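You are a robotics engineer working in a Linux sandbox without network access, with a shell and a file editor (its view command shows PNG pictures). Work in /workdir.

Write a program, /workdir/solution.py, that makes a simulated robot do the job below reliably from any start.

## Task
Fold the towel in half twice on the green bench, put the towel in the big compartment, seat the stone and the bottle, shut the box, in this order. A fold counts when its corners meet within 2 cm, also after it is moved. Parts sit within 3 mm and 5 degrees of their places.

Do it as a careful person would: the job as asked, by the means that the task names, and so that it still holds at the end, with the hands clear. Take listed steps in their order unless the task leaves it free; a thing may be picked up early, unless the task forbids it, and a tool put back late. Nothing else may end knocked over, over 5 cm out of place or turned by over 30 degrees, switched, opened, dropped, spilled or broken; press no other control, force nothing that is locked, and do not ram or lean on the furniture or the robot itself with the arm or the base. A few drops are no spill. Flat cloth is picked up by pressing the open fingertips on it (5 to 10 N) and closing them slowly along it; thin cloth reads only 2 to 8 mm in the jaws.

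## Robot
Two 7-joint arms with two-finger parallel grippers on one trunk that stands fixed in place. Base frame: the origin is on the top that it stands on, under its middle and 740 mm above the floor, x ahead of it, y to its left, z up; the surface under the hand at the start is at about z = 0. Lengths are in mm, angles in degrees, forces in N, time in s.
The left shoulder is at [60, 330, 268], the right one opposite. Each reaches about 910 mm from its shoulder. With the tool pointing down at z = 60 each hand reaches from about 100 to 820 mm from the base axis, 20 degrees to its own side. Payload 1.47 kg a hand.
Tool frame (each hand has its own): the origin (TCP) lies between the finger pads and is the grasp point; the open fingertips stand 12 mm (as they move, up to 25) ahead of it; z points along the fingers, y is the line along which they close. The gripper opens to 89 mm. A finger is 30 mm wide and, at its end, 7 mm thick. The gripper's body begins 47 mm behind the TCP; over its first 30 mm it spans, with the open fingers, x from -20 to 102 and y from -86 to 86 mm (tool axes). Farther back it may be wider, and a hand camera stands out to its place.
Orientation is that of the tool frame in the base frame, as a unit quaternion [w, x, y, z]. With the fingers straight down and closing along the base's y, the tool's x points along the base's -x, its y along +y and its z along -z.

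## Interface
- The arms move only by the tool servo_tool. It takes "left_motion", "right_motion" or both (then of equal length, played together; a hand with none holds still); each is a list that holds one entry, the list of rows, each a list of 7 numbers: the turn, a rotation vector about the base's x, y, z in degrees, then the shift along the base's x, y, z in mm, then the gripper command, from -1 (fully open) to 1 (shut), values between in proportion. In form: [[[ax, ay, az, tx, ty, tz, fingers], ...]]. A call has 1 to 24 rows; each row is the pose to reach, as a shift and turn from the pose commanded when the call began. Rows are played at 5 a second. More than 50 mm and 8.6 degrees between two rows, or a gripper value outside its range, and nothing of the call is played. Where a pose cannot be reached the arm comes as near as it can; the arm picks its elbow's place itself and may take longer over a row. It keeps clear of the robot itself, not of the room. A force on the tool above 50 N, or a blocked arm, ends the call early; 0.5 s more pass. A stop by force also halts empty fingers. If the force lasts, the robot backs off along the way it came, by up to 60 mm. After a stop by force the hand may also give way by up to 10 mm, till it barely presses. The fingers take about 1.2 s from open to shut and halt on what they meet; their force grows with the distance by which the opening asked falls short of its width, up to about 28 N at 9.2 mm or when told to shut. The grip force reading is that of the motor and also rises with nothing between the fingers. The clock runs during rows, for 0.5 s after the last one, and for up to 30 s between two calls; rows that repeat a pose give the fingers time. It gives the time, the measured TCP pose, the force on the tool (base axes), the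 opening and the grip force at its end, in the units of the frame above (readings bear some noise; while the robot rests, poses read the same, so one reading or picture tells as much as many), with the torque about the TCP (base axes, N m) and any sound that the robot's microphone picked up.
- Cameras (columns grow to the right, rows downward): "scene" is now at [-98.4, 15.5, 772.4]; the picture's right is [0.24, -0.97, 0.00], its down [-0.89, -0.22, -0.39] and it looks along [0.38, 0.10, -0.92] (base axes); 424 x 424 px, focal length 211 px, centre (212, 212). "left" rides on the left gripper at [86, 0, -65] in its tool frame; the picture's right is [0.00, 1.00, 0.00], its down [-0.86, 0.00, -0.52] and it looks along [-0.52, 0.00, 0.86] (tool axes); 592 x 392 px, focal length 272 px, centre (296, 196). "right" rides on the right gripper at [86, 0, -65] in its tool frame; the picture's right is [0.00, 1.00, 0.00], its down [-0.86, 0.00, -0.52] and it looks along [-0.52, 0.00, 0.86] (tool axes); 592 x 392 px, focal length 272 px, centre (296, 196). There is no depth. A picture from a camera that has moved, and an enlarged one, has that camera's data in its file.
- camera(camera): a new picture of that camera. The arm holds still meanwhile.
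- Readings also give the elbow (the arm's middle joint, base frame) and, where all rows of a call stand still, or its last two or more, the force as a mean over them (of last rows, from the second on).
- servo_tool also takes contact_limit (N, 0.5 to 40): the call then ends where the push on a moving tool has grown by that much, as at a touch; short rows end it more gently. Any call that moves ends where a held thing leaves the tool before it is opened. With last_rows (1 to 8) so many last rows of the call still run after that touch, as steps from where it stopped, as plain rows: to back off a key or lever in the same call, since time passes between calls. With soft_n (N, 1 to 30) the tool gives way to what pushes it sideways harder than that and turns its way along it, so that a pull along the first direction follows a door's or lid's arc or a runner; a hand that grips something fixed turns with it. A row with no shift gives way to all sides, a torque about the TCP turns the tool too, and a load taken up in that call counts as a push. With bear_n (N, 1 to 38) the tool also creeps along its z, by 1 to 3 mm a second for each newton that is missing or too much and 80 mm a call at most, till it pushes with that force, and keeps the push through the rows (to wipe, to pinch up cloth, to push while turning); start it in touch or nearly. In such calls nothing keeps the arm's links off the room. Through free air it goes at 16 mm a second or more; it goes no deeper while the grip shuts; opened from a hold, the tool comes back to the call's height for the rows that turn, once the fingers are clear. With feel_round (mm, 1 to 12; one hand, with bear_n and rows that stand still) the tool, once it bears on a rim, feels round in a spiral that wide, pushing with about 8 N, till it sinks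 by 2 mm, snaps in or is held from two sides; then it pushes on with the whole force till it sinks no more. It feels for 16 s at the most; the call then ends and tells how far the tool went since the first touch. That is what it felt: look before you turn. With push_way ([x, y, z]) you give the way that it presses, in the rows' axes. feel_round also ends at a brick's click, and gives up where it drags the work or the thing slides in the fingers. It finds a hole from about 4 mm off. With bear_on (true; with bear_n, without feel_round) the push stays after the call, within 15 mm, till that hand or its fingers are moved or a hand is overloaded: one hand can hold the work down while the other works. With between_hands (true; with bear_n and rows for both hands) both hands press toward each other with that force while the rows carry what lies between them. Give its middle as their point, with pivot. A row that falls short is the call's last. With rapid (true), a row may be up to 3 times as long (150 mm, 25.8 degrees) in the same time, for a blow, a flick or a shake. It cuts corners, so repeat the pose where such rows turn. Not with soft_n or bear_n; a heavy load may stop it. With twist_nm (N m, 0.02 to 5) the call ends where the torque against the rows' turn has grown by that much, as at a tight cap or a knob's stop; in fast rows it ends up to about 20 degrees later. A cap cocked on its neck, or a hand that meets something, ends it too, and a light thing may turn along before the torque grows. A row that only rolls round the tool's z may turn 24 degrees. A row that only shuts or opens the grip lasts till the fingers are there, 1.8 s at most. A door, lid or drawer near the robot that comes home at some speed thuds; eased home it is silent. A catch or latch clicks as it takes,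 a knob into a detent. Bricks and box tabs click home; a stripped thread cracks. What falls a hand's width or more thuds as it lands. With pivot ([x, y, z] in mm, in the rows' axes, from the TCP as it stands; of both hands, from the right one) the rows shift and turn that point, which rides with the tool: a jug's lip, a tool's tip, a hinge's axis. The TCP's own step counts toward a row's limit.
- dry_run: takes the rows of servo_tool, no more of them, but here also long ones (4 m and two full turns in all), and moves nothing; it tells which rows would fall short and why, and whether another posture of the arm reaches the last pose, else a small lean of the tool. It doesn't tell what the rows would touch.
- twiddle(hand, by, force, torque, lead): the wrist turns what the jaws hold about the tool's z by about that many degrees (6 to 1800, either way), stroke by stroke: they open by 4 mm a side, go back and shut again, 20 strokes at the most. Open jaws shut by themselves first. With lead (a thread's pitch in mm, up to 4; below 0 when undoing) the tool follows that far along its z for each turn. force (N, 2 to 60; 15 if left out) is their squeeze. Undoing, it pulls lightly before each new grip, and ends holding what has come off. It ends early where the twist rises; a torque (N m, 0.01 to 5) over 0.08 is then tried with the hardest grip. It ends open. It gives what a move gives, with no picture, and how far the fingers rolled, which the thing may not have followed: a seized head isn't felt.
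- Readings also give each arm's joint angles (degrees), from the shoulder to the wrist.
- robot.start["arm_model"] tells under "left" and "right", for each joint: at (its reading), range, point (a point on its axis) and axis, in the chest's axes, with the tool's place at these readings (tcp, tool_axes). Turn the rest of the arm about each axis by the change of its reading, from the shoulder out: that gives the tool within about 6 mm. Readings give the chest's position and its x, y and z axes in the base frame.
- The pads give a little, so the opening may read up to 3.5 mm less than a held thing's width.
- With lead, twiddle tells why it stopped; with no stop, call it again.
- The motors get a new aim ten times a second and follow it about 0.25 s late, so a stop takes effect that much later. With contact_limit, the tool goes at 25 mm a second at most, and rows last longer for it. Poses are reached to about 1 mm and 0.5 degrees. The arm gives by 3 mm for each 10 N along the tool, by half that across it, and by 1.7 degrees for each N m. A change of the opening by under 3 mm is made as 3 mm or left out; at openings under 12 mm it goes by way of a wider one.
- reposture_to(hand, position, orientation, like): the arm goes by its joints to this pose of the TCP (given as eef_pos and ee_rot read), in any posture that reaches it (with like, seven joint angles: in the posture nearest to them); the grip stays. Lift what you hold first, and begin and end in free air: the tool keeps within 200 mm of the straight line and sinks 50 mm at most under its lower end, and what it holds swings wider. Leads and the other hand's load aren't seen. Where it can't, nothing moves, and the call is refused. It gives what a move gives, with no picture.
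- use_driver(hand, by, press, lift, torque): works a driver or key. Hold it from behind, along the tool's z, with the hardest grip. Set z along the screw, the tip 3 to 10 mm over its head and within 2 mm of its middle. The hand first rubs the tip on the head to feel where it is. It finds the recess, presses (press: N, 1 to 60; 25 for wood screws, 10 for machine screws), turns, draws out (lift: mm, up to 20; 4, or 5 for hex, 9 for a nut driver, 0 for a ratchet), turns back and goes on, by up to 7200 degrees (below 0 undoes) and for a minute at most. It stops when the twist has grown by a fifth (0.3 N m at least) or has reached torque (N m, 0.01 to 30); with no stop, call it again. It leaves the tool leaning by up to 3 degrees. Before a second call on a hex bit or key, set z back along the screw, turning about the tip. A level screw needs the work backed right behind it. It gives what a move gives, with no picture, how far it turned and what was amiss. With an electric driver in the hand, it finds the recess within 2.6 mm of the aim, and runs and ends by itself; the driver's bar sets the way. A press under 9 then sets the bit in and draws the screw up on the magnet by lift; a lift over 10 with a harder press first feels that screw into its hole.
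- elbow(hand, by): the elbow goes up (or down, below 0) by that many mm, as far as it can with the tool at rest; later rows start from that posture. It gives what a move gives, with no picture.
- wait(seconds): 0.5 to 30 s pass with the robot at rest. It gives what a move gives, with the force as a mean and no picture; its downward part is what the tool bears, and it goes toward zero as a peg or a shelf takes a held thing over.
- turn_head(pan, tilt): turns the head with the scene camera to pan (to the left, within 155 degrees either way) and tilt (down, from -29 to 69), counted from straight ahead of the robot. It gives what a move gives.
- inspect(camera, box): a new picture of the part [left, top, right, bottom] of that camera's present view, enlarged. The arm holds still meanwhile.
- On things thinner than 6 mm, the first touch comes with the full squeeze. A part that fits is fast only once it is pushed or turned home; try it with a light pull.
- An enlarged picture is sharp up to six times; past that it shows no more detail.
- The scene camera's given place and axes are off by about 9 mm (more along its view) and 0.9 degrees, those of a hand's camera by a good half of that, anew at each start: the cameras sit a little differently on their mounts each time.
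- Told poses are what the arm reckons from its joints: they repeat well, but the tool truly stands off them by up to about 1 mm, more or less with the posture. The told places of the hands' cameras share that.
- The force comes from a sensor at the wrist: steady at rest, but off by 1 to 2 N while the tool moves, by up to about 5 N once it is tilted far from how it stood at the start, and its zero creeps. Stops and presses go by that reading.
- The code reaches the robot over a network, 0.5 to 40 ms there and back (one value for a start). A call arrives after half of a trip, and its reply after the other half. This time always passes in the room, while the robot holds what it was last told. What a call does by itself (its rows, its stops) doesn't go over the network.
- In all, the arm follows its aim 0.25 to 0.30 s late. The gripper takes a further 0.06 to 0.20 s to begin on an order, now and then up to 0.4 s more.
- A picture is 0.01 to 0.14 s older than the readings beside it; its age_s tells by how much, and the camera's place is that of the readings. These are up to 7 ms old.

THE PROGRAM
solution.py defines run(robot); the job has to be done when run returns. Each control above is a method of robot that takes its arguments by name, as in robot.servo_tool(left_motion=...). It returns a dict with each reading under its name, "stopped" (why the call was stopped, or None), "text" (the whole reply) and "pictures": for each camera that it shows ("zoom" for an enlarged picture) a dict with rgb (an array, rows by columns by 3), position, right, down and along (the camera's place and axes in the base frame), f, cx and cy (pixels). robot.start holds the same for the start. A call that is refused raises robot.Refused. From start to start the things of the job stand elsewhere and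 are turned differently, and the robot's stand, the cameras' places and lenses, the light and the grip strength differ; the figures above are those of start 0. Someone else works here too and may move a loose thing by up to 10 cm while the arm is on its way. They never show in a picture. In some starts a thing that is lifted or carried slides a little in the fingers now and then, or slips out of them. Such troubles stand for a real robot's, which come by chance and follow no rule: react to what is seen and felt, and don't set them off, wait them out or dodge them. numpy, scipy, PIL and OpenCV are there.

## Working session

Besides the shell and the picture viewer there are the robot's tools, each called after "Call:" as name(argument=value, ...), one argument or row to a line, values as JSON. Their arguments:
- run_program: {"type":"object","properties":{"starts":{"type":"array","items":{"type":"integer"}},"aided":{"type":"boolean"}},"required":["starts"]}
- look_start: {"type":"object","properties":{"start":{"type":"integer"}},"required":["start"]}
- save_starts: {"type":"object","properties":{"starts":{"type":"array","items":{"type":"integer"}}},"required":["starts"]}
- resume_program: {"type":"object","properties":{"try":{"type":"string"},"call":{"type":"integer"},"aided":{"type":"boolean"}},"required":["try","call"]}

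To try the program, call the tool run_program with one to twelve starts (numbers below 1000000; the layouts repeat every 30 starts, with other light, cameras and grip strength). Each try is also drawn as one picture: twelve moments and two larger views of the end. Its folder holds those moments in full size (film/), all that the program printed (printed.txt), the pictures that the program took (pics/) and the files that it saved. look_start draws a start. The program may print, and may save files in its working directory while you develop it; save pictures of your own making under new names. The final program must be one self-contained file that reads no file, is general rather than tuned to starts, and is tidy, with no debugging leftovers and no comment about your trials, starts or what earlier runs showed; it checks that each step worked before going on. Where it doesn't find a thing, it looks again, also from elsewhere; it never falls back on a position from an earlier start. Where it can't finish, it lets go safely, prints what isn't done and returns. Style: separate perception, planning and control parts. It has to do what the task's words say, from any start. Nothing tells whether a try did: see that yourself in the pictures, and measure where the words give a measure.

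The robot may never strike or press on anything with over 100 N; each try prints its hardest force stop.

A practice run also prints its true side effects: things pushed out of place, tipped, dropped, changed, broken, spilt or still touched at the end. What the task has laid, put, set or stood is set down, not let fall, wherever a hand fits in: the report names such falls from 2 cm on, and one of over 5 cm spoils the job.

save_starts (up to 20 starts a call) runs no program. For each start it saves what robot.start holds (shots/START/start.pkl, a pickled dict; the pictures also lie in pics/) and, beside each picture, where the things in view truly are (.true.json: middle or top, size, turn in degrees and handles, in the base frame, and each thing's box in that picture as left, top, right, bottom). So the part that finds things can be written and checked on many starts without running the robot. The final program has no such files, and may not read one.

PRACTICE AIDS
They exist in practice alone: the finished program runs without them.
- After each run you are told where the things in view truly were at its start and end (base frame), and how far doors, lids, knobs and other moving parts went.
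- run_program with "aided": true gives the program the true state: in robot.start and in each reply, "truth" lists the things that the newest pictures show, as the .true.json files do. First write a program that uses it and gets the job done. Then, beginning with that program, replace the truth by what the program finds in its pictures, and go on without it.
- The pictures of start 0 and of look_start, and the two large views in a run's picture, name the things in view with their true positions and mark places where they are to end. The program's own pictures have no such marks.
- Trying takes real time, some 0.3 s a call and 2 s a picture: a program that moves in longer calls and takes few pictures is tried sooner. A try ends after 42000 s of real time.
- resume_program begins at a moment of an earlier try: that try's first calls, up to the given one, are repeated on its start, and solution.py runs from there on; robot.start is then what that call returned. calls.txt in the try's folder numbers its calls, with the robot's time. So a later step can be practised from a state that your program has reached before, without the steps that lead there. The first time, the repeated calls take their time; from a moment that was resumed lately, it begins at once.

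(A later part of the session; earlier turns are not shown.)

```bash
cd /workdir && cat src/h_control.py src/i_unfurl.py
```

```text
# ======================================================================================
# Control
# ======================================================================================

def persist(step, tries):
    """Repeats a step, which looks anew each time, till it goes through."""
    for tries_left in range(tries - 1, -1, -1):
        try:
            return step()
        except Trouble:
            if not tries_left:
                raise


class Arms:
    """Moves the arms and keeps the last readings and the commanded poses."""

    ROWS_PER_CALL = 21

    def __init__(self, robot):
        self.robot = robot
        self.reply = robot.start
        self.aim = {hand: self.pose(hand) for hand in HANDS}
        self.opening = {hand: min(self.width(hand) + 0.1, FULL_OPENING) for hand in HANDS}
        self.refused = []

    def pose(self, hand):
        w, x, y, z = self.reply[f"{hand}_ee_rot"]
        return Pose(np.array(self.reply[f"{hand}_eef_pos"], float), Rotation.from_quat([x, y, z, w]).as_matrix())

    def joints(self, hand):
        return np.array(self.reply[f"{hand}_joint angles"], float) * JOINT_SIGNS[hand]

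    def width(self, hand):
        return float(self.reply[f"{hand}_grip_width"])

    def holds_cloth(self, hand):
        return self.opening[hand] < 1 and self.width(hand) > 0.8

    def force(self, hand):
        return np.array(self.reply[f"{hand}_wrist_force"], float)

    def _rows(self, hand, poses, openings):
        """The rows for these poses; a hand that has fallen behind catches up over several of them."""
        aim, last, rows = self.aim[hand], self.aim[hand], []
        for pose, opening in zip(poses, openings):
            shift, swing = pose.point - last.point, turn_vector(pose.axes @ last.axes.T)
            part = 1 / max(1.0, norm(shift) / 49.0, norm(swing) / 8.5)
            last = Pose(last.point + part * shift, turn_matrix(part * swing) @ last.axes)
            rows.append([*turn_vector(last.axes @ aim.axes.T), *(last.point - aim.point), np.clip(1 - 2 * opening / FULL_OPENING, -1, 1)])
        return [np.array(rows).tolist()]

    def play(self, paths, openings=None, lenient=False, **options):
        """Plays a list of poses for each given hand. Returns whether a touch that was asked for ended it.

        With `lenient` the hands go on when something leaves their fingers or they fall a little short of a pose.
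        """
        count = max(len(path) for path in paths.values())
        paths = {hand: list(path) + [path[-1]] * (count - len(path)) for hand, path in paths.items()}
        grips = {hand: np.broadcast_to((openings or self.opening)[hand], count) for hand in paths}
        first = 0
        while first < count:
            part = slice(first, min(first + self.ROWS_PER_CALL, count))
            motions = {f"{hand}_motion": self._rows(hand, paths[hand][part], grips[hand][part]) for hand in paths}
            try:
                self.reply = self.robot.servo_tool(**motions, **options)
            except self.robot.Refused as refusal:
                raise Trouble(f"a move was refused: {refusal}")
            stopped = self.reply["stopped"] or ""
            hitch = re.search(r"row (\d+).*left the tool", stopped) if stopped else re.search(r"out of reach.*?row (\d+)", self.reply["text"])
            first = min(first + max(int(hitch[1]), 1), part.stop) if hitch else part.stop
            for hand in paths:
                self.opening[hand] = float(grips[hand][first - 1])
                lost = stopped or hitch or "bear_n" in options or "soft_n" in options
                self.aim[hand] = self.pose(hand) if lost else paths[hand][first - 1]
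            if "as much as was asked" in stopped or "feel_round" in options:
                return True
            near = all(norm(self.pose(hand).point - paths[hand][first - 1].point) < (80 if stopped else 30) for hand in paths)
            if (stopped or hitch) and not (lenient and hitch and near):
                raise Trouble(stopped or "out of reach")
        return False

    def move(self, goals, step=45.0, settle=0, **options):
        """Takes the given hands on straight ways to their goals, all arriving together."""
        count = max(len(straight(self.aim[hand], goal, step)) for hand, goal in goals.items())
        return self.play({hand: straight(self.aim[hand], goal, count=count) + [goal] * settle
                          for hand, goal in goals.items()}, **options)

    def shift(self, hand, shift, **options):
        return self.move({hand: self.aim[hand].shifted(shift)}, **options)

    def settle(self, hand, goal):
        """Moves to `goal` and takes up what the arm falls short of it."""
        self.move({hand: goal}, settle=1)
        pose = self.pose(hand)
        self.move({hand: Pose(2 * goal.point - pose.point, goal.axes @ pose.axes.T @ goal.axes)}, settle=1)

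    def grip(self, openings, rows=1):
        ramps = {hand: np.linspace(self.opening[hand], opening, rows + 1)[1:] for hand, opening in openings.items()}
        self.play({hand: [self.aim[hand]] * rows for hand in openings}, ramps, lenient=True)

    def open(self, hand):
        if self.opening[hand] < FULL_OPENING - 0.5:
            self.grip({hand: FULL_OPENING})

    def reposture(self, hand, joints):
        pose = arm_chain(hand, joints)[2]
        x, y, z, w = Rotation.from_matrix(pose.axes).as_quat()
        try:
            self.reply = self.robot.reposture_to(hand=hand, position=pose.point.tolist(), orientation=[w, x, y, z],
                                                 like=(joints * JOINT_SIGNS[hand]).tolist())
        except self.robot.Refused as refusal:
            self.refused.append((hand, joints))
            raise Trouble(f"a posture was refused: {refusal}")
        arrived = norm(self.pose(hand).point - pose.point) < 4.0
        self.aim[hand] = pose if arrived else self.pose(hand)
        if self.reply["stopped"] or not arrived:
            raise Trouble(self.reply["stopped"] or "the arm did not reach its posture")

    def raise_elbow(self, hand):
        with contextlib.suppress(self.robot.Refused):
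            self.reply = self.robot.elbow(hand=hand, by=200.0)

    def wait(self, seconds):
        self.reply = self.robot.wait(seconds=seconds)


class Eyes:
    """Takes the pictures and learns how the cameras sit on their mounts."""

    def __init__(self, arms):
        self.arms = arms
        self.mounts = {name: [] for name in (*HANDS, "scene")}
        self.last = {}

    def _view(self, name, picture):
        mount = np.median(self.mounts[name], axis=0) if self.mounts[name] else np.zeros(6)
        return View(picture, mount, self.last[name].bench_tint if name in self.last else None)

    def look(self, name):
        view = self._view(name, self.arms.robot.camera(camera=name)["pictures"][name])
        if name in HANDS and self.arms.width(name) > FULL_OPENING - 1 and len(self.mounts[name]) < 7:
            mount = hand_camera_mount(view, self.arms.pose(name), self.arms.width(name))
            if mount is not None:
                self.mounts[name].append(mount)
                view = view.mounted(np.median(self.mounts[name], axis=0))
        self.last[name] = view
        return view

    def turn_head(self, pan, tilt):
        self.arms.reply = self.arms.robot.turn_head(pan=float(pan), tilt=tilt)
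        return self.look("scene")

    def enlarge(self, name, points):
        """A new picture of that part of a camera's last view in which these points lie."""
        whole = self.last[name]
        pixels, size = whole.project(points), np.array(whole.rgb.shape[1::-1])
        sides = size * min((np.ptp(pixels, axis=0) / size).max(), 1.0)
        first = ((pixels.min(0) + pixels.max(0) - sides) / 2).clip(0, size - sides)
        box = [int(value) for value in (*first, *(first + sides))]
        return self._view(name, self.arms.robot.inspect(camera=name, box=box)["pictures"]["zoom"])


class Workplace:
    """Keeps what is known about the bench and takes the hands safely about it."""

    def __init__(self, robot):
        self.arms = Arms(robot)
        self.eyes = Eyes(self.arms)
        self.bench = self.wall = self.edges = self.towel = None
        self.things = {}

    @property
    def room(self):
        prisms = {name: thing.prism for name, thing in self.things.items()}
        if self.towel is not None:
            prisms["towel"] = self.towel.prism
        point, normal = self.wall
        return Room(self.bench, [(point + normal * (20.0 if self.eyes.mounts["scene"] else 50.0), normal)], prisms,
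                    self.arms.refused)

    def _route(self, hand, joints, load=None):
        arms = self.arms
        room = self.room.without(load.name) if load else self.room
        points = arms.pose(hand).inward(load.skin) if load else None

        def gap_of(postures):
            return posture_gap(hand, postures, room, arms.joints(other(hand)), arms.width(hand), points)

        route = find_route(hand, arms.joints(hand), joints, gap_of, room)
        if route is None:
            arms.refused.append((hand, joints))
            raise Trouble(f"no clear way for the {hand} arm")
        return route

    def go(self, hand, joints, load=None):
        if abs(self.arms.joints(hand)[2]) > 45:
            self.arms.raise_elbow(hand)
        if np.abs(joints - self.arms.joints(hand)).max() > 1.0:
            for posture in self._route(hand, joints, load):
                self.arms.reposture(hand, posture)

    @staticmethod
    def _posture(hand, pose):
        joints = upright_posture(hand, pose)
        if joint_slack(joints) < 0:
            raise Trouble(f"the {hand} arm cannot take that pose")
        return joints

    def travel(self, hand, pose, load=None):
        self.go(hand, self._posture(hand, pose), load)

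    def steer(self, hand, pose):
        """Like `travel`, but slowly and with the tool led all along its way."""
        route = [self.arms.joints(hand), *self._route(hand, self._posture(hand, pose))]
        if len(route) > 2: note("STEER detour", hand, np.round(route))
        way = np.concatenate([np.linspace(start, goal, int(norm(goal - start) / 7) + 2)[1:] for start, goal in zip(route, route[1:])])
        self.arms.play({hand: [arm_chain(hand, joints)[2] for joints in way] + [pose] * 2}, lenient=True)

    def rise(self, *hands):
        """Takes the hands up from the bench, round whatever part of the robot is over them."""
        for _ in range(3):
            low = {hand: self.arms.aim[hand].at(125.0) for hand in hands if self.arms.aim[hand].point[2] < 115.0}
            try:
                return low and self.arms.move(low)
            except Trouble:
                for hand in low:
                    self._give_way(hand)

    def rest(self, *hands):
        """Takes the hands out of the way; where one is in the other's way, it parts them first."""
        self.rise(*hands)
        order = sorted(hands, key=lambda hand: norm(self.arms.aim[hand].point - SHOULDER[hand]))
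        for tries_left in range(5, -1, -1):
            try:
                for hand in order:
                    self.go(hand, resting_posture(hand))
                return
            except Trouble:
                self.arms.refused[:] = [(arm, joints) for arm, joints in self.arms.refused if (joints != resting_posture(arm)).any()]
                if not tries_left:
                    raise
                (self._give_way if tries_left % 3 else self._unwind)(hand)
                order = [other(hand), hand]

    def _unwind(self, hand):
        """Leaves it to the arm to find its way out of a twisted posture."""
        swing = heading(self.arms.aim[hand].point - SHOULDER[hand])
        for radius, wrist in itertools.product((400.0, 300.0), (self.arms.joints(hand)[6] / 2, 0.0)):
            joints = tucked_posture(hand, swing, radius, 300.0, wrist)
            if posture_margin(hand, joints, self.room) > 0:
                with contextlib.suppress(Trouble):
                    return self.arms.reposture(hand, joints)

    def _give_way(self, hand):
        """Rights a hand and shifts it a little, the way that gives its arm the most room."""
        arms, aim = self.arms, self.arms.aim[hand]
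        axes = turn_matrix(35 * np.cross(UP, aim.axes[:, 2])) @ aim.axes
        goals = [Pose(aim.point + 40 * unit(way), axes) for way in itertools.product((-1, 0, 1), (-1, 0, 1), (0, 1))]
        postures = np.array([follow(hand, arms.joints(hand), [goal])[0] for goal in goals])
        margins = np.minimum(arm_margin(hand, postures, self.room.without("towel").with_open_box(), arms.width(hand)),
                             arms_gap({hand: postures, other(hand): arms.joints(other(hand))}) - 33)
        with contextlib.suppress(Trouble):
            arms.move({hand: goals[margins.argmax()]}, step=15.0, lenient=True)

    def _aim_camera(self, target, distance, avoid=None):
        """Points a hand's camera at a target from well away from the point `avoid`. Returns the hand, or None."""
        for hand in sorted(HANDS * 2, key=lambda hand: abs(norm(target - SHOULDER[hand]) - 480)):
            joints = looking_posture(hand, target, distance, self.room, self.arms.joints(hand), avoid)
            if joints is not None:
                self.rest(other(hand))
                self.rise(hand)
                with contextlib.suppress(Trouble):
                    self.go(hand, joints)
                    self.arms.open(hand)
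                    return hand
        self.rest(*HANDS)
        self.overlook()
        return None

    def overlook(self):
        return self.eyes.turn_head(self.bench.centre[1] / 15 if self.bench else 0.0, 62.0)

    def look_at(self, target, distance=340.0, avoid=None):
        hand = self._aim_camera(target, distance, avoid)
        return self.eyes.look(hand) if hand else self.eyes.enlarge("scene", target + drum(200, 0, 40))

    def scan(self, points, distance):
        """Three enlarged pictures of some points from a row of places, and then one of all that is round them."""
        arms, target = self.arms, (points.min(0) + points.max(0)) / 2
        hand = self._aim_camera(target, distance) or self._aim_camera(target, 400.0)
        if hand is None:
            raise Trouble("no hand gets a look at the towel")
        whole, start = self.eyes.look(hand), arms.aim[hand]
        shifts = np.linspace(-0.38, 0.38, 11)[:, None] * distance * start.axes[:, 1]
        ends = []
        for way in (shifts[5::-1], shifts[5:]):
            postures = follow(hand, arms.joints(hand), [start.shifted(shift) for shift in way])
            gaps = posture_gap(hand, postures, self.room, arms.joints(other(hand)))
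            ends.append(way[np.cumprod(np.minimum(posture_margin(hand, postures, self.room), gaps - 10)[1:] > 0).sum()])
        views = []
        for shift in np.linspace(*ends, 3)[[0, 2, 1]]:
            arms.move({hand: start.shifted(shift)}, settle=2, lenient=True)
            views.append(self.eyes.enlarge(hand, points - shift))
        return views + [whole]

    def _note(self, views, names):
        """Notes where the views show the named things."""
        found = [find_thing(view, name, self.bench) for view in views for name in names]
        for thing, _ in sorted(found, key=lambda match: -match[1]):
            if thing and thing.name not in self.things and all(
                    known.prism.distance(thing.centre) > 0 for known in self.things.values()):
                self.things[thing.name] = turn_insert_ahead(views, thing) if thing.name == "box" else thing

    def search(self, names, looks):
        """Looks for things anew: with the head, then with the hands wherever the bare bench has not been seen."""
        for name in names:
            self.things.pop(name, None)
        self.rest(*HANDS)
        self.overlook()
        views = overview = [self.eyes.enlarge("scene", at_height(self.bench.outward((along, 0.0)), 0.0) + drum(330, 0, 40))
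                            for along in (-290.0, 0.0, 290.0)]
        unseen = replace(self.bench, size=np.subtract(self.bench.size, 60)).lattice(20)
        for looks_left in range(looks, -1, -1):
            self._note(views, [name for name in names if name not in self.things])
            for view in views:
                points = at_height(unseen, 0.0)
                unseen = unseen[(view.sample(view.material("bench"), view.project(points)) < 0.5) | (view.pixel_size(points) > 2.4)]
            hidden = unseen[self.room.without("towel").clearance(unseen) > 12]
            if set(names) <= set(self.things) or not len(hidden) or not looks_left:
                break
            near = norm(hidden[:, None] - hidden) < 130
            spot = hidden[near[near.sum(1).argmax()]].mean(0)
            views = [self.look_at(at_height(spot, 0.0))]
            unseen = unseen[norm(unseen - spot) > 110]
        return overview

    def measure(self, name):
        """Looks at a thing from near by; searches the bench, the box and the lid if it is not where it was."""
        if name not in self.things or not self.look_round(self.things[name]):
            last = self.things.get(name)
            self.search([name], 10)
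            guesses = [self.things[name]] if name in self.things else []
            guesses += [Thing(name, standing(prism.centre, last.yaw if last else 0.0))
                        for prism in self.room.without(name, "stone", "bottle").prisms.values()]
            if not any(self.look_round(guess) for guess in guesses):
                raise Trouble(f"the {name} was not found")
        return self.things[name]

    def look_round(self, guess):
        """Looks for a thing near a guess, from two sides if need be. Returns whether it is found."""
        name, target = guess.name, at_height(guess.centre, 20.0)
        distance = 340.0 if name in ("box", "lid") else 270.0
        views = []
        for _ in range(2):
            views.append(self.look_at(target, distance, views[0].pose.point if views else None))
            if self.recognise(views[-1], guess):
                return True
        thing = name != "box" and locate_roughly(views, name, guess.centre, guess.yaw)
        if thing:
            self.things[name] = thing
        return bool(thing)

    def recognise(self, view, guess):
        """Notes where a view shows a thing lying on the bare bench near a guess. Returns whether it does."""
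        name = guess.name
        thing, support = fit_thing([view], name, (*guess.centre, guess.yaw), standing if guess.upright else lying)
        if support < 0.6 or not looks_right(view, thing):
            thing, _ = find_thing(view, name, disc(guess.centre, 250.0))
        others = self.room.without(name, "towel", "stone", "bottle").prisms.values() if name != "box" else ()
        if thing is None or any(prism.distance(thing.prism.lattice(20)).min() < -6 for prism in others):
            return False
        self.things[name] = turn_insert_ahead([view], thing) if name == "box" else thing
        return True

    def find_towel(self, near=None):
        """Looks at the towel till nearly all of its outline has been seen against the bench, and then scans it."""
        if near is None:
            self.rest(*HANDS)
            near = Towel([self.overlook()], self.bench).prism.centre
        views = []
        for _ in range(3):
            views.append(self.look_at(at_height(near, 0.0), 500.0, views[-1].pose.point if views else None))
            self.towel = Towel(views, self.bench)
            if (~self.towel.free).sum() < 60:
                break
            near = (self.towel.prism.centre + self.towel.outline[~self.towel.free].mean(0)) / 2
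        self._note(views, [name for name in SEATS if name not in self.things])
        rim = self.towel.outline + 25 * unit(self.towel.outline - self.towel.prism.centre)
        distance = np.clip(1.15 * norm(np.array(self.towel.prism.size)), 360.0, 500.0)
        self.towel = Towel(self.scan(at_height(rim, 5.0), distance) + views * (len(views) > 1), self.bench)
        return self.towel

    def _learn_mount(self, hand):
        """Shows a hand's camera its open fingers before one background after another. Returns the views."""
        self.arms.open(hand)
        views = []
        for wrist in (0.0, 100.0, -100.0, 50.0, -50.0):
            if min(len(self.eyes.mounts[hand]), len(views)) < 3:
                self.go(hand, np.r_[resting_posture(hand)[:6], wrist])
                views.append(self.eyes.look(hand))
        self.rest(hand)
        return views

    def survey(self):
        self.bench, self.wall = find_bench(self.overlook())
        self.rest(*HANDS)
        side_views = [view for hand in HANDS for view in self._learn_mount(hand)]
        self.bench, self.wall = find_bench(self.overlook())
        overview = self.search(["box", "lid"], 5)
        self.eyes.mounts["scene"] = [scene_camera_mount(overview, [self.measure("lid"), self.measure("box")])]
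        self.eyes.last["scene"] = self.eyes.last["scene"].mounted(self.eyes.mounts["scene"][0])
        self.bench, self.wall = find_bench(self.eyes.last["scene"])
        self.edges = open_edges(side_views, self.bench, self.wall)
        self.search(["stone", "bottle"], 5)


class Unfurler:
    """Gets a pinched towel to hang from two neighbouring corners, each held by its faces."""

    ENTRY, END, DEPTH, GAP = 25.0, 270.0, 16.0, 5.0
    OPENINGS, SWINGS = (50.0, 36.0, 64.0), (0.0, 30.0, 15.0)

    def __init__(self, place, meeting):
        self.place, self.arms, self.eyes, self.meeting = place, place.arms, place.eyes, meeting
        self.runner, self.holder = meeting.runner, meeting.holder

    def _move(self, goals, step=25.0, settle=1, **options):
        return self.arms.move(goals, step, settle, lenient=True, **options)

    def _check_grip(self, hand):
        if not self.arms.holds_cloth(hand):
            raise Trouble("the towel is not in the fingers")

    def _clamp(self, hand):
        """Shuts a hand, a second time if it halts on a twist of the cloth. Returns whether it holds a single layer."""
        arms = self.arms
        for again in (False, True):
            if again:
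                arms.grip({hand: 14.0}, rows=2)
            arms.play({hand: [arms.aim[hand]] * 2}, {hand: 0.0}, lenient=True)
            if arms.width(hand) < 3.6:
                break
        note("clamp", hand, arms.width(hand))
        return arms.holds_cloth(hand) and arms.width(hand) < 2.3

    def _side_view(self):
        tool = self.arms.pose(self.runner)
        return self.eyes.enlarge("scene", tool.outward(cuboid(250, 2, -110, 140))), tool

    def _take_corner(self, opening):
        """Turns the pinch level, so that the corner stands out from it, and shuts the holder on it. Returns whether it is caught."""
        arms, place, meeting, runner, holder = self.arms, self.place, self.meeting, self.runner, self.holder
        place.steer(runner, meeting.offering(0.0, 25.0))
        self._move({runner: meeting.offering(0.0)})
        self._check_grip(runner)
        arms.grip({holder: opening})
        place.steer(holder, meeting.taking(90.0))
        peek("offer", meeting)
        self._move({holder: meeting.taking(0.0)}, 15.0)
        peek("around", meeting)
        arms.grip({holder: 14.0}, rows=4)
        if self._clamp(holder):
            return True
        self._withdraw(holder)
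        return False

    def _withdraw(self, hand):
        self.arms.grip({hand: 50.0}, rows=3)
        self._move({hand: self.arms.aim[hand].shifted(-90 * self.arms.aim[hand].axes[:, 2])}, 20.0, settle=0)

    def _narrow(self, gap):
        """Brings the runner's pads so near each other that the cloth slides between them."""
        self.arms.grip({self.runner: gap}, rows=4)
        if self.arms.width(self.runner) < gap - 0.5:
            self.arms.grip({self.runner: 2 * gap - self.arms.width(self.runner)})
        if self.arms.width(self.runner) > gap + 3:
            note("entered jam", self.arms.width(self.runner))
            raise Trouble("the hem of the towel stands across the fingers")

    def _run_down(self):
        """Runs down the hem, steering so that it stays well between the pads, and shuts on its end. Returns its depth there."""
        gauge, out = None, -14.0
        self._move({self.runner: self.meeting.running(out, self.ENTRY)}, 15.0)
        self._narrow(self.GAP)
        note("entered", self.arms.width(self.runner))
        log = []
        for length in np.linspace(self.ENTRY, self.END, 9)[1:]:
            out = min(out + 3.0, length / 2)
            goal = {self.runner: self.meeting.running(out, np.sqrt(length ** 2 - out ** 2))}
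            if self._move(goal, 10.0, contact_limit=4.0):
                log.append("snag")
                self.arms.grip({self.runner: 11.0}, rows=2)
                if self._move(goal, 10.0, contact_limit=4.0):
                    note("lost", *log)
                    raise Trouble("the hem of the towel is caught in the fingers")
                self._narrow(self.GAP)
            self._check_grip(self.holder)
            sight = self._side_view()
            gauge = gauge or HemGauge(*sight)
            depth = gauge.depth(*sight)
            log.append(f"{out:.0f}:{depth:.0f}" + f"({gauge.fit:.2f} {gauge.row} {gauge.column})" * (not log))
            if depth < 4.0:
                note("lost", *log)
                raise Trouble("the hem of the towel was lost")
            out += np.clip(depth - self.DEPTH, -10.0, 15.0)
        note("ran", *log)
        if not self._clamp(self.runner):
            raise Trouble("the second corner of the towel was not caught")
        return depth

    def _reach_second_corner(self, swing):
        self._check_grip(self.holder)
        self._withdraw(self.runner)
        self.place.steer(self.holder, self.meeting.holding(swing))
        self.place.steer(self.runner, self.meeting.running(130.0, 30.0))
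        self.arms.wait(0.5)
        peek("hang", self.meeting)
        return self._run_down()

    def unfurl(self):
        """Returns how deep the runner holds the hem."""
        self.eyes.turn_head(self.meeting.top[1] / 8, 46.0)
        if not any(self._take_corner(opening) for opening in self.OPENINGS):
            raise Trouble("the corner of the towel was not caught")
        swings = iter(self.SWINGS)
        depth = persist(lambda: self._reach_second_corner(next(swings)), len(self.SWINGS))
        peek("ran", self.meeting)
        return depth

    def give_up(self):
        """Leaves the towel hanging from one hand. Returns that hand."""
        keeper = self.holder if self.arms.holds_cloth(self.holder) else self.runner
        if norm(self.arms.aim[other(keeper)].point[:2] - self.meeting.top[:2]) < 160:
            self._withdraw(other(keeper))
        self.place.rest(other(keeper))
        self._check_grip(keeper)
        return keeper
```

```bash
cd /workdir && cat src/d_towel.py; cat dev/tail.py dev/hooks.py dev/cloth.py
```

```text
# ======================================================================================
# Perception: the towel
# ======================================================================================

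def blurred(image, width):
    return cv2.GaussianBlur(image, (0, 0), float(width))


def grain_of(view, point):
    """The fine pattern that a view shows on things as far away as `point`, with the same contrast all over."""
    pixel = view.pixel_size(point)
    shade = np.log(view.rgb @ np.float32([1.0, 0.6, 0.0]) + 8)
    grain = blurred(shade, 0.7 / pixel) - blurred(shade, 2.5 / pixel)
    return grain / np.sqrt(blurred(grain ** 2, 2.0 / pixel) + 1e-6)


class Relief:
    """The height of what lies on a part of the bench: that at which the grain of several views agrees."""

    LEVELS = np.arange(-6.0, 56.0)

    def __init__(self, views, grid):
        self.grid = grid
        grains = [grain_of(view, at_height(grid.points.mean((0, 1)), 0.0)) for view in views]
        shown = ([grid.show(view, grain, level) for view, grain in zip(views, grains)] for level in self.LEVELS)
        accord = np.array([np.mean([a * b for a, b in itertools.combinations(sheets, 2)], axis=0) for sheets in shown])
        bare = np.all([grid.show(view, view.material("bench"), 0.0) > 0.99 for view in views], axis=0)
        near, wide = (np.array([blurred(sheet, width / grid.cell) for sheet in accord]) for width in (3.0, 7.0))
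        smooth = ndimage.gaussian_filter1d(near + ndimage.maximum_filter1d(wide, 5, axis=0), 0.8, axis=0)
        peak = smooth[1:-1].argmax(0) + 1
        below, best, above = (np.take_along_axis(smooth, peak[None] + step, 0)[0] for step in (-1, 0, 1))
        heights = self.LEVELS[peak] + np.clip((above - below) / np.maximum(4 * best - 2 * below - 2 * above, 1e-6), -1, 1)
        self.heights = ndimage.median_filter(heights, 5) - self._ground(accord, ndimage.binary_erosion(bare, iterations=6))

    def _ground(self, accord, bare):
        """The plane on which the bare bench seems to lie."""
        offsets = self.grid.points - self.grid.points.mean((0, 1))
        terms, sectors = at_height(offsets / 300, 1.0), heading(offsets) // 30
        patches = [patch for patch in (bare & (sectors == sector) for sector in range(-6, 6)) if patch.sum() > 300]
        profiles = [accord[:13, patch].mean(1) for patch in patches]
        levels = [np.average(self.LEVELS[:13], weights=(profile - 0.6 * profile.max()).clip(1e-9)) for profile in profiles]
        rows = np.reshape([terms[patch].mean(0) for patch in patches], (-1, 3))
        return terms @ least_squares(lambda plane: np.r_[rows @ plane - levels, 0.2 * plane], np.zeros(3), loss="soft_l1", f_scale=0.4).x

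    def at(self, points):
        return self.grid.read(self.heights, points)


def crossing(first, second):
    """Where the straight lines through two runs of points meet."""
    (a, u), (b, v) = ((points.mean(0), np.linalg.svd(points - points.mean(0))[2][0]) for points in (first, second))
    return a + u * np.linalg.lstsq(np.stack([u, -v], 1), b - a, rcond=None)[0][0]


@dataclass
class Corner:
    """A corner of the towel's outline; `merit` is near 1 if it is shaped like one of the cloth's own, lying flat."""
    index: int
    point: np.ndarray
    inward: float
    spread: float
    merit: float

    @property
    def frame(self):
        return np.r_[self.point, self.inward]


class Towel:
    """The towel as some views show it from above. Its outline, at the height `level`, runs anticlockwise with a point every millimetre."""

    def __init__(self, views, bench, level=1.5, ground="bench"):
        self.views = views
        grid = Grid(bench.centre, np.ptp(bench.corners(), axis=0) / 2, 1.25)
        bare, cover = (np.any([grid.show(view, view.material(name), level) > 0.5 for view in views], axis=0) for name in (ground, "towel"))
        cover = ndimage.binary_opening(cover & ~bare & (bench.distance(grid.points) < -8), iterations=2)
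        contours = cv2.findContours(ndimage.binary_dilation(cover).astype(np.uint8), cv2.RETR_EXTERNAL, cv2.CHAIN_APPROX_NONE)[0]
        self.area = max(map(cv2.contourArea, contours), default=0.0) * grid.cell ** 2
        if self.area < 3000:
            raise Trouble("the towel is not in view")
        points = ndimage.gaussian_filter1d(grid.place(max(contours, key=cv2.contourArea)[::-1, 0]), 1.5, axis=0, mode="wrap")
        lengths = np.r_[0, np.cumsum(norm(np.diff(points, axis=0)))]
        self.outline = np.stack([np.interp(np.arange(0, lengths[-1]), lengths, values) for values in points.T], -1)
        self.prism = bounding_rect(self.outline, 50.0)
        self.free = grid.read(bare, self.outline - 4 * direction(self.inward(np.arange(len(self.outline)), 4))) > 0.5

    @cached_property
    def relief(self):
        low, high = self.outline.min(0), self.outline.max(0)
        return Relief(self.views[:3], Grid((low + high) / 2, (high - low) / 2 + 40, 1.1))

    def at(self, index):
        return self.outline[np.asarray(index, int) % len(self.outline)]

    def inward(self, index, reach=15):
        return heading(left_of(self.at(index + reach) - self.at(index - reach)))

    def depth_inside(self, point):
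        return cv2.pointPolygonTest(self.outline.astype(np.float32), tuple(map(float, point[:2])), True)

    def thinness(self, frame):
        """Near 1 if the cloth round a frame is a single layer on the bench."""
        patch = Rect(frame[:2], frame[2], (22.0, 26.0)).lattice(4)
        return 1 / (1 + (max(np.percentile(self.relief.at(patch), 60) - 2.5, 0.0) / 3.5) ** 2)

    def bend(self, index, reach):
        return wrap(self.inward(index + reach // 2 + 2, reach // 2) - self.inward(index - reach // 2 - 2, reach // 2))

    def straight_run(self, index, way):
        """How far the outline runs straight from a corner on, forwards (way 1) or backwards (-1)."""
        for length in range(20, 320, 5):
            points = self.at(index + way * np.arange(5, length))
            if np.abs((points - points[0]) @ left_of(unit(points[-1] - points[0]))).max() > 1.5 + length / 50:
                break
        return length - 5

    def smooth_run(self, index, way):
        """How far the outline runs from a corner on before it has a kink, as where an edge dives under a fold."""
        lengths = np.arange(25, 320)
        return int(lengths[(np.abs(self.bend(index + way * lengths, 10)) > 33) | (lengths == 319)][0])

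    @cached_property
    def corners(self):
        bends = self.bend(np.arange(len(self.outline)), 16)
        corners = []
        for index in np.flatnonzero((bends > 45) & (bends == ndimage.maximum_filter1d(bends, 31, mode="wrap"))):
            runs = [self.straight_run(index, way) for way in (-1, 1)]
            legs = [self.at(index + way * np.arange(5, min(run, 45))) for way, run in zip((-1, 1), runs)]
            point, ways = crossing(*legs), [unit(leg[-1] - leg[0]) for leg in legs]
            angle = np.degrees(np.arccos(ways[0] @ ways[1]))
            faults = [(angle - 90) / (14 if angle > 90 else 40), max(norm(point - self.at(index)) - 3, 0) / 6,
                      *(max(1 - run / 50, 0) for run in runs), 3 * (1 - self.free.take(index + np.arange(-30, 31), mode="wrap").mean())]
            corners.append(Corner(index, point, heading(sum(ways)), angle, 1 / (1 + np.square(faults).sum())))
        return sorted(corners, key=lambda corner: -corner.merit)

    def corner_near(self, point, inward, reach, merit):
        """The corner of at least that merit which lies near a point and opens about that way, or None."""
        return next((corner for corner in self.corners if corner.merit > merit
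                     and norm(corner.point - point) < reach and abs(wrap(corner.inward - inward)) < 30), None)

    def seen_from(self, frame):
        return Rect(frame[:2], frame[2], (0, 0)).inward(self.outline)

    def aligned(self, frame):
        """The frame, turned so as to lie along and across the outline near it."""
        near = np.flatnonzero(self.free & (norm(self.outline - frame[:2]) < 130))
        return placed(frame, 0.0, 0.0, np.median(np.r_[0.0, wrap(self.inward(near) - frame[2], 90.0)]))

    def edge(self, frame, lanes):
        """The points, in a frame, at which the cloth begins ahead of it and between two lines to its left."""
        points = self.seen_from(frame)
        facing = np.abs(wrap(self.inward(np.arange(len(points)), 6) - frame[2])) < 50
        chosen = self.free & facing & (points[:, 1] > min(lanes)) & (points[:, 1] < max(lanes))
        if chosen.sum() < 8:
            raise Trouble("an edge of the towel is not where it should be")
        return points[chosen]

    def square_corner(self, guess):
        """The frame at which the outermost edges of the layers would meet; like the `guess`, it faces into the cloth between them."""
        for _ in range(2):
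            ahead = [np.percentile(self.edge(placed(guess, 0.0, 0.0, 45 * side), (-5 * side, -65 * side)) @ (1, -0.05 * side), 15) for side in (1, -1)]
            guess = placed(guess, (ahead[0] + ahead[1]) / np.sqrt(2), (ahead[0] - ahead[1]) / np.sqrt(2))
        return guess

    def overlaps(self, prism):
        return (prism.distance(self.outline) < -10).sum() > 40

    def is_seen_by(self, view):
        """Whether a later view still shows the outline where it was."""
        shift = 8 * direction(self.inward(np.arange(len(self.outline))))
        inner, outer = (view.project(at_height(self.outline + side * shift, 1.5)) for side in (1, -1))
        towel, bench = view.material("towel"), view.material("bench")
        right, wrong = view.sample(towel, inner) * view.sample(bench, outer), view.sample(bench, inner)
        return right @ self.free + 10 > 0.7 * wrong @ self.free


class HemGauge:
    """Tells from views of a hand's side how deep a hem runs between its nearly shut fingers."""

    def __init__(self, view, tool):
        """Finds the near fingertip, as a grey block with cloth on three sides; `fit` is near 1 if it is clearly seen."""
        pattern = np.ones((49, 18), np.float32)
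        pattern[6:43, 6:] = -1
        fits = cv2.matchTemplate(self._cloth(view, tool), pattern / pattern.size, cv2.TM_CCORR)[:, 10:30]
        self.row, self.column = np.add(np.unravel_index(fits.argmax(), fits.shape), (43, 16))
        self.fit = fits.max()

    @staticmethod
    def _cloth(view, tool):
        """The plane between the fingers in millimetres, from ahead of their tips backwards: 1 for cloth, -1 for grey."""
        ahead, aside = np.meshgrid(np.arange(50.0, -45.0, -1), np.arange(-50.0, 45.0))
        pixels = view.project(tool.outward(np.stack([aside, 0 * aside, ahead], -1)))
        return np.clip(6 * (view.sample(view.colours[..., 0], pixels) - 0.52), -1, 1)

    def depth(self, view, tool):
        """How much of the far finger the cloth hides."""
        strip = self._cloth(view, tool)[self.row + 3:self.row + 12, self.column:].mean(0)
        return float(np.r_[0, np.cumsum(strip)].argmax())
import sys, time, pickle, traceback, functools
np.set_printoptions(precision=1, suppress=True, linewidth=220)
_S = dict(t0=time.time(), truth={}, n=0, place=None, calls=0)
def note(*a):
    p = _S['place']
    with open('log.txt', 'a') as f: print(f"[{_S['calls']} {p.arms.reply['time'] if p else 0:.0f}s]", *[round(float(x), 2) if isinstance(x, (float, np.floating)) else x for x in a], file=f)
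class Spy:
    def __init__(s, r): s.r = r; s.start = r.start; s.Refused = r.Refused
    def __getattr__(s, k):
        def call(**kw):
            _S['calls'] += 1
            out = getattr(s.r, k)(**kw)
            for t in out.get('truth') or []: _S['truth'][t['name']] = t
            if out['stopped'] and 'as much as' not in out['stopped']: note('STOP', k, out['stopped'].split(';')[0], *[p.arms.joints(h).round() if 0 else np.array(out[h + '_joint angles']) * JOINT_SIGNS[h] for h in HANDS if 'left the tool' not in out['stopped']])
            for l in out['text'].split('\n'):
                if 'sound' in l or 'thud' in l or 'heard' in l or 'reach' in l: note('TEXT', l.replace('approached as far as the arm can: ', ''), *[np.array(out[h + '_joint angles']) * JOINT_SIGNS[h] for h in HANDS if 'reach' in l])
            if k in ('camera', 'inspect'):
                p = _S['place']; pic = list(out['pictures'].values())[0]; m = p.eyes.mounts[kw['camera']]
                pickle.dump(dict(pic=pic, cam=kw['camera'], mount=np.median(m, 0) if m else np.zeros(6), truth=out.get('truth'), tool={h: (p.arms.pose(h).point, p.arms.pose(h).axes, p.arms.width(h)) for h in HANDS}), open(f"v{_S['calls']:03d}.pkl", 'wb'))
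                pk = _S.get('packer')
                if pk and pk.name and out.get('truth'):
                    t = [t for t in out['truth'] if t['name'] == NAMES[pk.name]]
                    if t:
                        t = t[0]; c = pk.held.pose.outward([0, 0, t['size'][2] / 2])
                        note('INHAND', pk.name, (np.array(t['centre']) - c) @ p.arms.pose(pk.hand).axes, 'yaw', 0 if pk.name == 'bottle' else wrap(t['yaw'] - pk.held.yaw, 180), 'tilt', t['tilt'], 'w', p.arms.width(pk.hand))
            return out
        return call
NAMES = {'box': 'cleaning kit box', 'lid': 'kit box lid', 'stone': 'oilstone', 'bottle': 'dropper bottle'}
def brief(x):
    if isinstance(x, Thing): return f"{x.name}@{x.pose.point} {x.yaw:.1f}{'' if x.upright else ' lying'}"
    if isinstance(x, Carry): return f"carry {x.hand} to {x.goal.point} worth {x.worth:.0f}"
    if isinstance(x, (tuple, list)): return '(' + ','.join(brief(y) for y in x) + ')'
    if isinstance(x, (float, np.floating)): return f'{x:.2f}'
    if isinstance(x, (str, int, bool, np.bool_, np.ndarray)) or x is None: return str(x)
    return '.'
def trace(owner, name):
    f = owner[name] if isinstance(owner, dict) else getattr(owner, name)
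    @functools.wraps(f)
    def g(*a, **k):
        t = time.process_time(); out = f(*a, **k); note(name, *[x for x in a if isinstance(x, str)], '->', brief(out), f'cpu {time.process_time()-t:.1f}'); return out
    owner.__setitem__(name, g) if isinstance(owner, dict) else setattr(owner, name, g)
def _init(s, *a):
    Exception.__init__(s, *a); note('TROUBLE', *a); _S.setdefault('troubles', []).append(str(a[0])[:60])
Trouble.__init__ = _init
def KK(): return np.array(_S['truth']['towel']['own_corners'], float)
def tw(tag, frame=None):
    t = _S['truth'].get('towel')
    if t:
        K = KK(); D = np.sort(norm(K[:, None] - K)[np.triu_indices(4, 1)]).round().astype(int).tolist()
        L = K if frame is None else np.c_[Rect(frame[:2], frame[2], (0, 0)).inward(K), K[:, 2]]
        note('TOWEL', tag, 'top', int(t['top_z']), str(L.round().astype(int).tolist()).replace(' ', ''), D[1], D[5])
        return D
def keep(place, stroke=None, station=None, **more):
    pickle.dump(dict(bench=vars(place.bench), wall=place.wall, things={n: vars(t.pose) for n, t in place.things.items()}, mounts=place.eyes.mounts, opening=place.arms.opening, stroke=stroke and (vars(stroke), station), **more), open(f"s{_S['calls']:03d}.pkl", 'wb'))
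def restore(robot, path):
    d = pickle.load(open('/workdir/runs/' + path, 'rb')); _S['calls'] = int(path[-7:-4])
    place = _S['place'] = Workplace(Spy(robot))
    place.bench, place.wall = Rect(**d['bench']), d['wall']
    place.things = {n: Thing(n, Pose(**p)) for n, p in d['things'].items()}
    place.eyes.mounts = d['mounts']; place.arms.opening.update(d.get('opening', {}))
    for t in robot.start.get('truth') or []: _S['truth'][t['name']] = t
    return place, d
def stash(f, course, grips): keep(f.place, stance=[vars(j) for j in course.stance], grips=grips, meeting=vars(_S['meeting']), station_=course.station); note('HALVE', course.stance, course.station, course.cost)
FILM = []; NCOL = 7; PEEK = True
def film(im, tag):
    h, w = im.shape[:2]; im = cv2.resize((255 * (np.asarray(im)[:, (w - h) // 2:][:, :h] / 255) ** .8).astype(np.uint8), (256, 256), interpolation=cv2.INTER_AREA)
    cv2.putText(im, tag, (4, 14), 0, 0.5, (255, 255, 0)); FILM.append(im); ims = FILM + [0 * im] * (-len(FILM) % NCOL)
    cv2.imwrite('strip.png', np.vstack([np.hstack(ims[i:i + NCOL]) for i in range(0, len(ims), NCOL)])[..., ::-1]); cv2.imwrite(f'f{len(FILM):02d}_{tag.split()[0]}.png', im[..., ::-1])
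def snap(hand, box, tag): film(list(_S['place'].arms.robot.inspect(camera=hand, box=box)['pictures'].values())[0]['rgb'], tag)
def scene_at(p, r, tag): film(_S['place'].eyes.enlarge('scene', p + drum(r, -r / 2, r / 2)).rgb, tag)
def peek(tag, m):
    _S['meeting'] = m
    if not PEEK: return
    arms = _S['place'].arms; h = m.holder if tag in ('taken', 'hang') else m.runner
    if tag == 'offer': snap(m.holder, [186, 110, 406, 330], tag)
    elif tag == 'ran': scene_at(arms.pose(h).point, 80, tag)
    else: snap(h, [176, 130, 416, 370], tag)
    if 'towel' in _S['truth']: t = arms.pose(h); K = KK(); i = norm(K - t.point).argmin(); note('PEEK', tag, i, t.inward(K[i]) - [0, 0, 24.5])
def peek2(tag, f):
    if not PEEK: return
    if tag in ('hang',): f.place.overlook(); scene_at(at_height(f.state[:, :2].mean(0), f.state[0, 3] * .6), 220, 'two')
    else:
        for h in f.hands: snap(h, [100, 0, 492, 392], f'{tag} {h}')
def pick(robot, cases):
    n = robot.start['time']
    return min(cases, key=lambda c: abs(float([l for l in open('/workdir/runs/' + c[:-8] + 'calls.txt') if l.startswith(str(int(c[-7:-4])) + ' ')][0].split()[1]) - n))
def turn_no(n):
    import os
    return int(os.getcwd().split('runs/')[-1][:3]) % n
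_view0 = Eyes._view
def _view1(s, *a): v = _view0(s, *a); v.call = _S['calls']; return v
Eyes._view = _view1
HIST = []; LIMIT = 2400
_w0 = Workplace.__init__
def _w1(s, robot): _w0(s, robot if isinstance(robot, Spy) else Spy(robot)); _S['place'] = s
Workplace.__init__ = _w1
def _init(s, *a): Exception.__init__(s, *a); note('TROUBLE', *a); HIST.append('!' + str(a[0]).replace('the ', '').replace('towel', 'T')[:26])
Trouble.__init__ = _init
_find0, _make0, _seat0 = Folder.find_holds, Folder.make, Packer.seat
def _find1(f):
    holds = _find0(f); stroke, station = f.stroke, f.station
    keep(f.place, stroke, station, views=[v.call for v in f.place.towel.views])
    D = tw('seen ' + (stroke.kind if stroke else ''), None if station is None else (placed(station, stroke.length) if stroke.kind == 'flip' else station))
    if D and HIST and HIST[-1] == 'halve': HIST.append(D[1] if stroke is HALVE else D[5])
    if time.time() - _S['t0'] > LIMIT: raise TimeoutError
    return holds
_laid0, _slide0, _in0 = Folder._laid, Folder._slide, Folder.check_inside
def _laid1(f, stroke, station): _laid0(f, stroke, station); HIST.append(stroke.kind)
def _slide1(f, c): _slide0(f, c); c.sequel or HIST.append('shift')
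def _in1(f): _in0(f); HIST.append(('in' if f.stowed else 'OUT') + str((tw('inside') or [0])[-1]))
Folder._laid, Folder._slide, Folder.check_inside, _make1 = _laid1, _slide1, _in1, _make0
def hedge(c, old):
    t = _S['truth'].get('green bench'); j = c.stance[0]
    note('SCOOP', c.stroke.kind, c.stroke.side, j, c.carry[0], c.lay[-1], c.brink - old, t and Rect(np.array(t['top'][:2]), t['yaw'], (1190, 690)).distance(c.brink))
    HIST.append(f"{j.hand[0]}{'L' * (j.lean > 0)}{c.carry[0][0, 4]:.0f}/{c.lay[-1][0, 4]:.0f}")
def _seat1(p, name): _seat0(p, name); HIST.append(name)
Folder.find_holds, Folder.make, Packer.seat = _find1, _make1, _seat1
_run0 = run
def run(robot):
    try: _run0(robot)
    except TimeoutError: pass
    except Exception: note(traceback.format_exc()); print(traceback.format_exc()[-300:])
    print(*[str(k) + (f'*{n}' if (n := len(list(g))) > 1 else '') for k, g in itertools.groupby(HIST)][:45], (tw('end') or [0])[-1], round((time.time() - _S['t0']) / 60), 'min', sep='|')
def hfelt(stack):
    D = tw('felt', stack); HIST.append(f"{D[5] if D else ''}~{_S['feel']:.2f}")
```

```bash
cd /workdir && grep -v INHAND runs/197_start13/log.txt | tail -25 | cut -c1-260; cat dev/t15.py; cat dev/off.py
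```

```text
[53 75s] TOWEL seen  top 52 [[186,-134,1],[167,-165,19],[150,-185,16],[255,-27,1]] 41 190
[91 167s] SLID [ 0.2  0.   2.4  5.9 17.3 13.6]
from t12 import *
import time, lib
lib.note=lambda *a:0
class Fake(Towel):
    def __init__(s,frame,stroke):
        r=Rect(placed(frame,*stroke.sheet.centre)[:2],frame[2],stroke.sheet.size); s.outline=np.concatenate(r.sides(1.))[:,:2]; s.prism=r
def edges_of(room):
    n=room.walls[0][1]; back,*ends,front=sorted(room.bench.sides(10.),key=lambda f:f[:,:2].mean(0)@n); return np.r_[front,max(ends,key=lambda f:f[0,:2]@-left_of(n))]
def J(c): j=c.stance[0]; return f"{j.hand[0]}{j.side:+d}{'L'*(j.lean>0)}"
def play(s):
    room,th=true_room(s); im,P=draw(room,s); pl=StrokePlanner(room,th['box'],edges_of(room)); loose={k:th[k].prism for k in SEATS if k in th}; t=time.time(); out=[s]
    c=next(filter(None,(pl.halving(pl._meeting(Stroke('pinch',(o,),0.),Jaw(h,1)),loose) for o in (3.,-3.) for h in HANDS[::1-2*(s%2)]))); holds=HALVE.next_holds(c.station); n=0; out.append(f'h{time.time()-t:.0f}s')
    def park(c,tw):
        for k in list(loose):
            if c.sweeps(tw,loose[k].lattice(15)).min()<BERTH[k]/4:
                r=replace(room,prisms={**loose,'box':th['box'].prism,'towel':tw.prism}); ca=plan_parking(th[k],c,tw,r)
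                if ca is None: out.append('NOPARK'+k); continue
                th[k]=Thing(k,ca.goal); loose[k]=th[k].prism; g=c.sweeps(tw,loose[k].lattice(15)).min(); out.append(k[0]+('' if g>BERTH[k]/4 else f'BAD{g:.0f}'))
                if k=='lid': cv2.polylines(im,[P(loose[k].corners())],1,(90,140,190))
    park(c,Fake(holds[0].bites[0],holds[0].stroke))
    for _ in range(9):
        tw=Fake(holds[0].bites[0],holds[0].stroke); col=(255,0,0) if holds[0].stroke.kind=='flip' else (0,0,255); cv2.polylines(im,[P(tw.prism.corners())],1,col); t=time.time()
        c=next((c for c in pl.courses(holds,tw,loose,n) if all(plan_approach(x,room.without(*SEATS)) is not None for x in (c,c.sequel) if x)),None)
        if c is None: out.append('NONE'); break
        out.append(f"{J(c)}:{c.cost:.0f}/{time.time()-t:.0f}s"); park(c,tw); holds=[h.moved(c.carry[0][0,:3],c.station) for h in holds]; n+=1
        if c.sequel:
            q=c.sequel; out.append(f"{q.stroke.kind.upper()} {J(q)} {q.carry[0][0,4]:.0f}/{q.lay[-1][0,4]:.0f}"); n=0; cv2.polylines(im,[P(Fake(holds[0].bites[0],holds[0].stroke).prism.corners())],1,col,2)
            if q.stroke.kind=='stow': break
            holds=q.stroke.next_holds(q.station)
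    print(*out,flush=True); return im
if __name__=='__main__':
    from multiprocessing import Pool
    sheet(Pool(2).map(play,[int(a) for a in sys.argv[1:]] or range(20),1))
from views import *
def room_of(path):
    d=pickle.load(open('/workdir/runs/'+path,'rb')); things={n:Thing(n,Pose(**p)) for n,p in d['things'].items()}
    p,n=d['wall']; return Room(Rect(**d['bench']),[(p+20*n,n)],{k:t.prism for k,t in things.items()},[]),things
```

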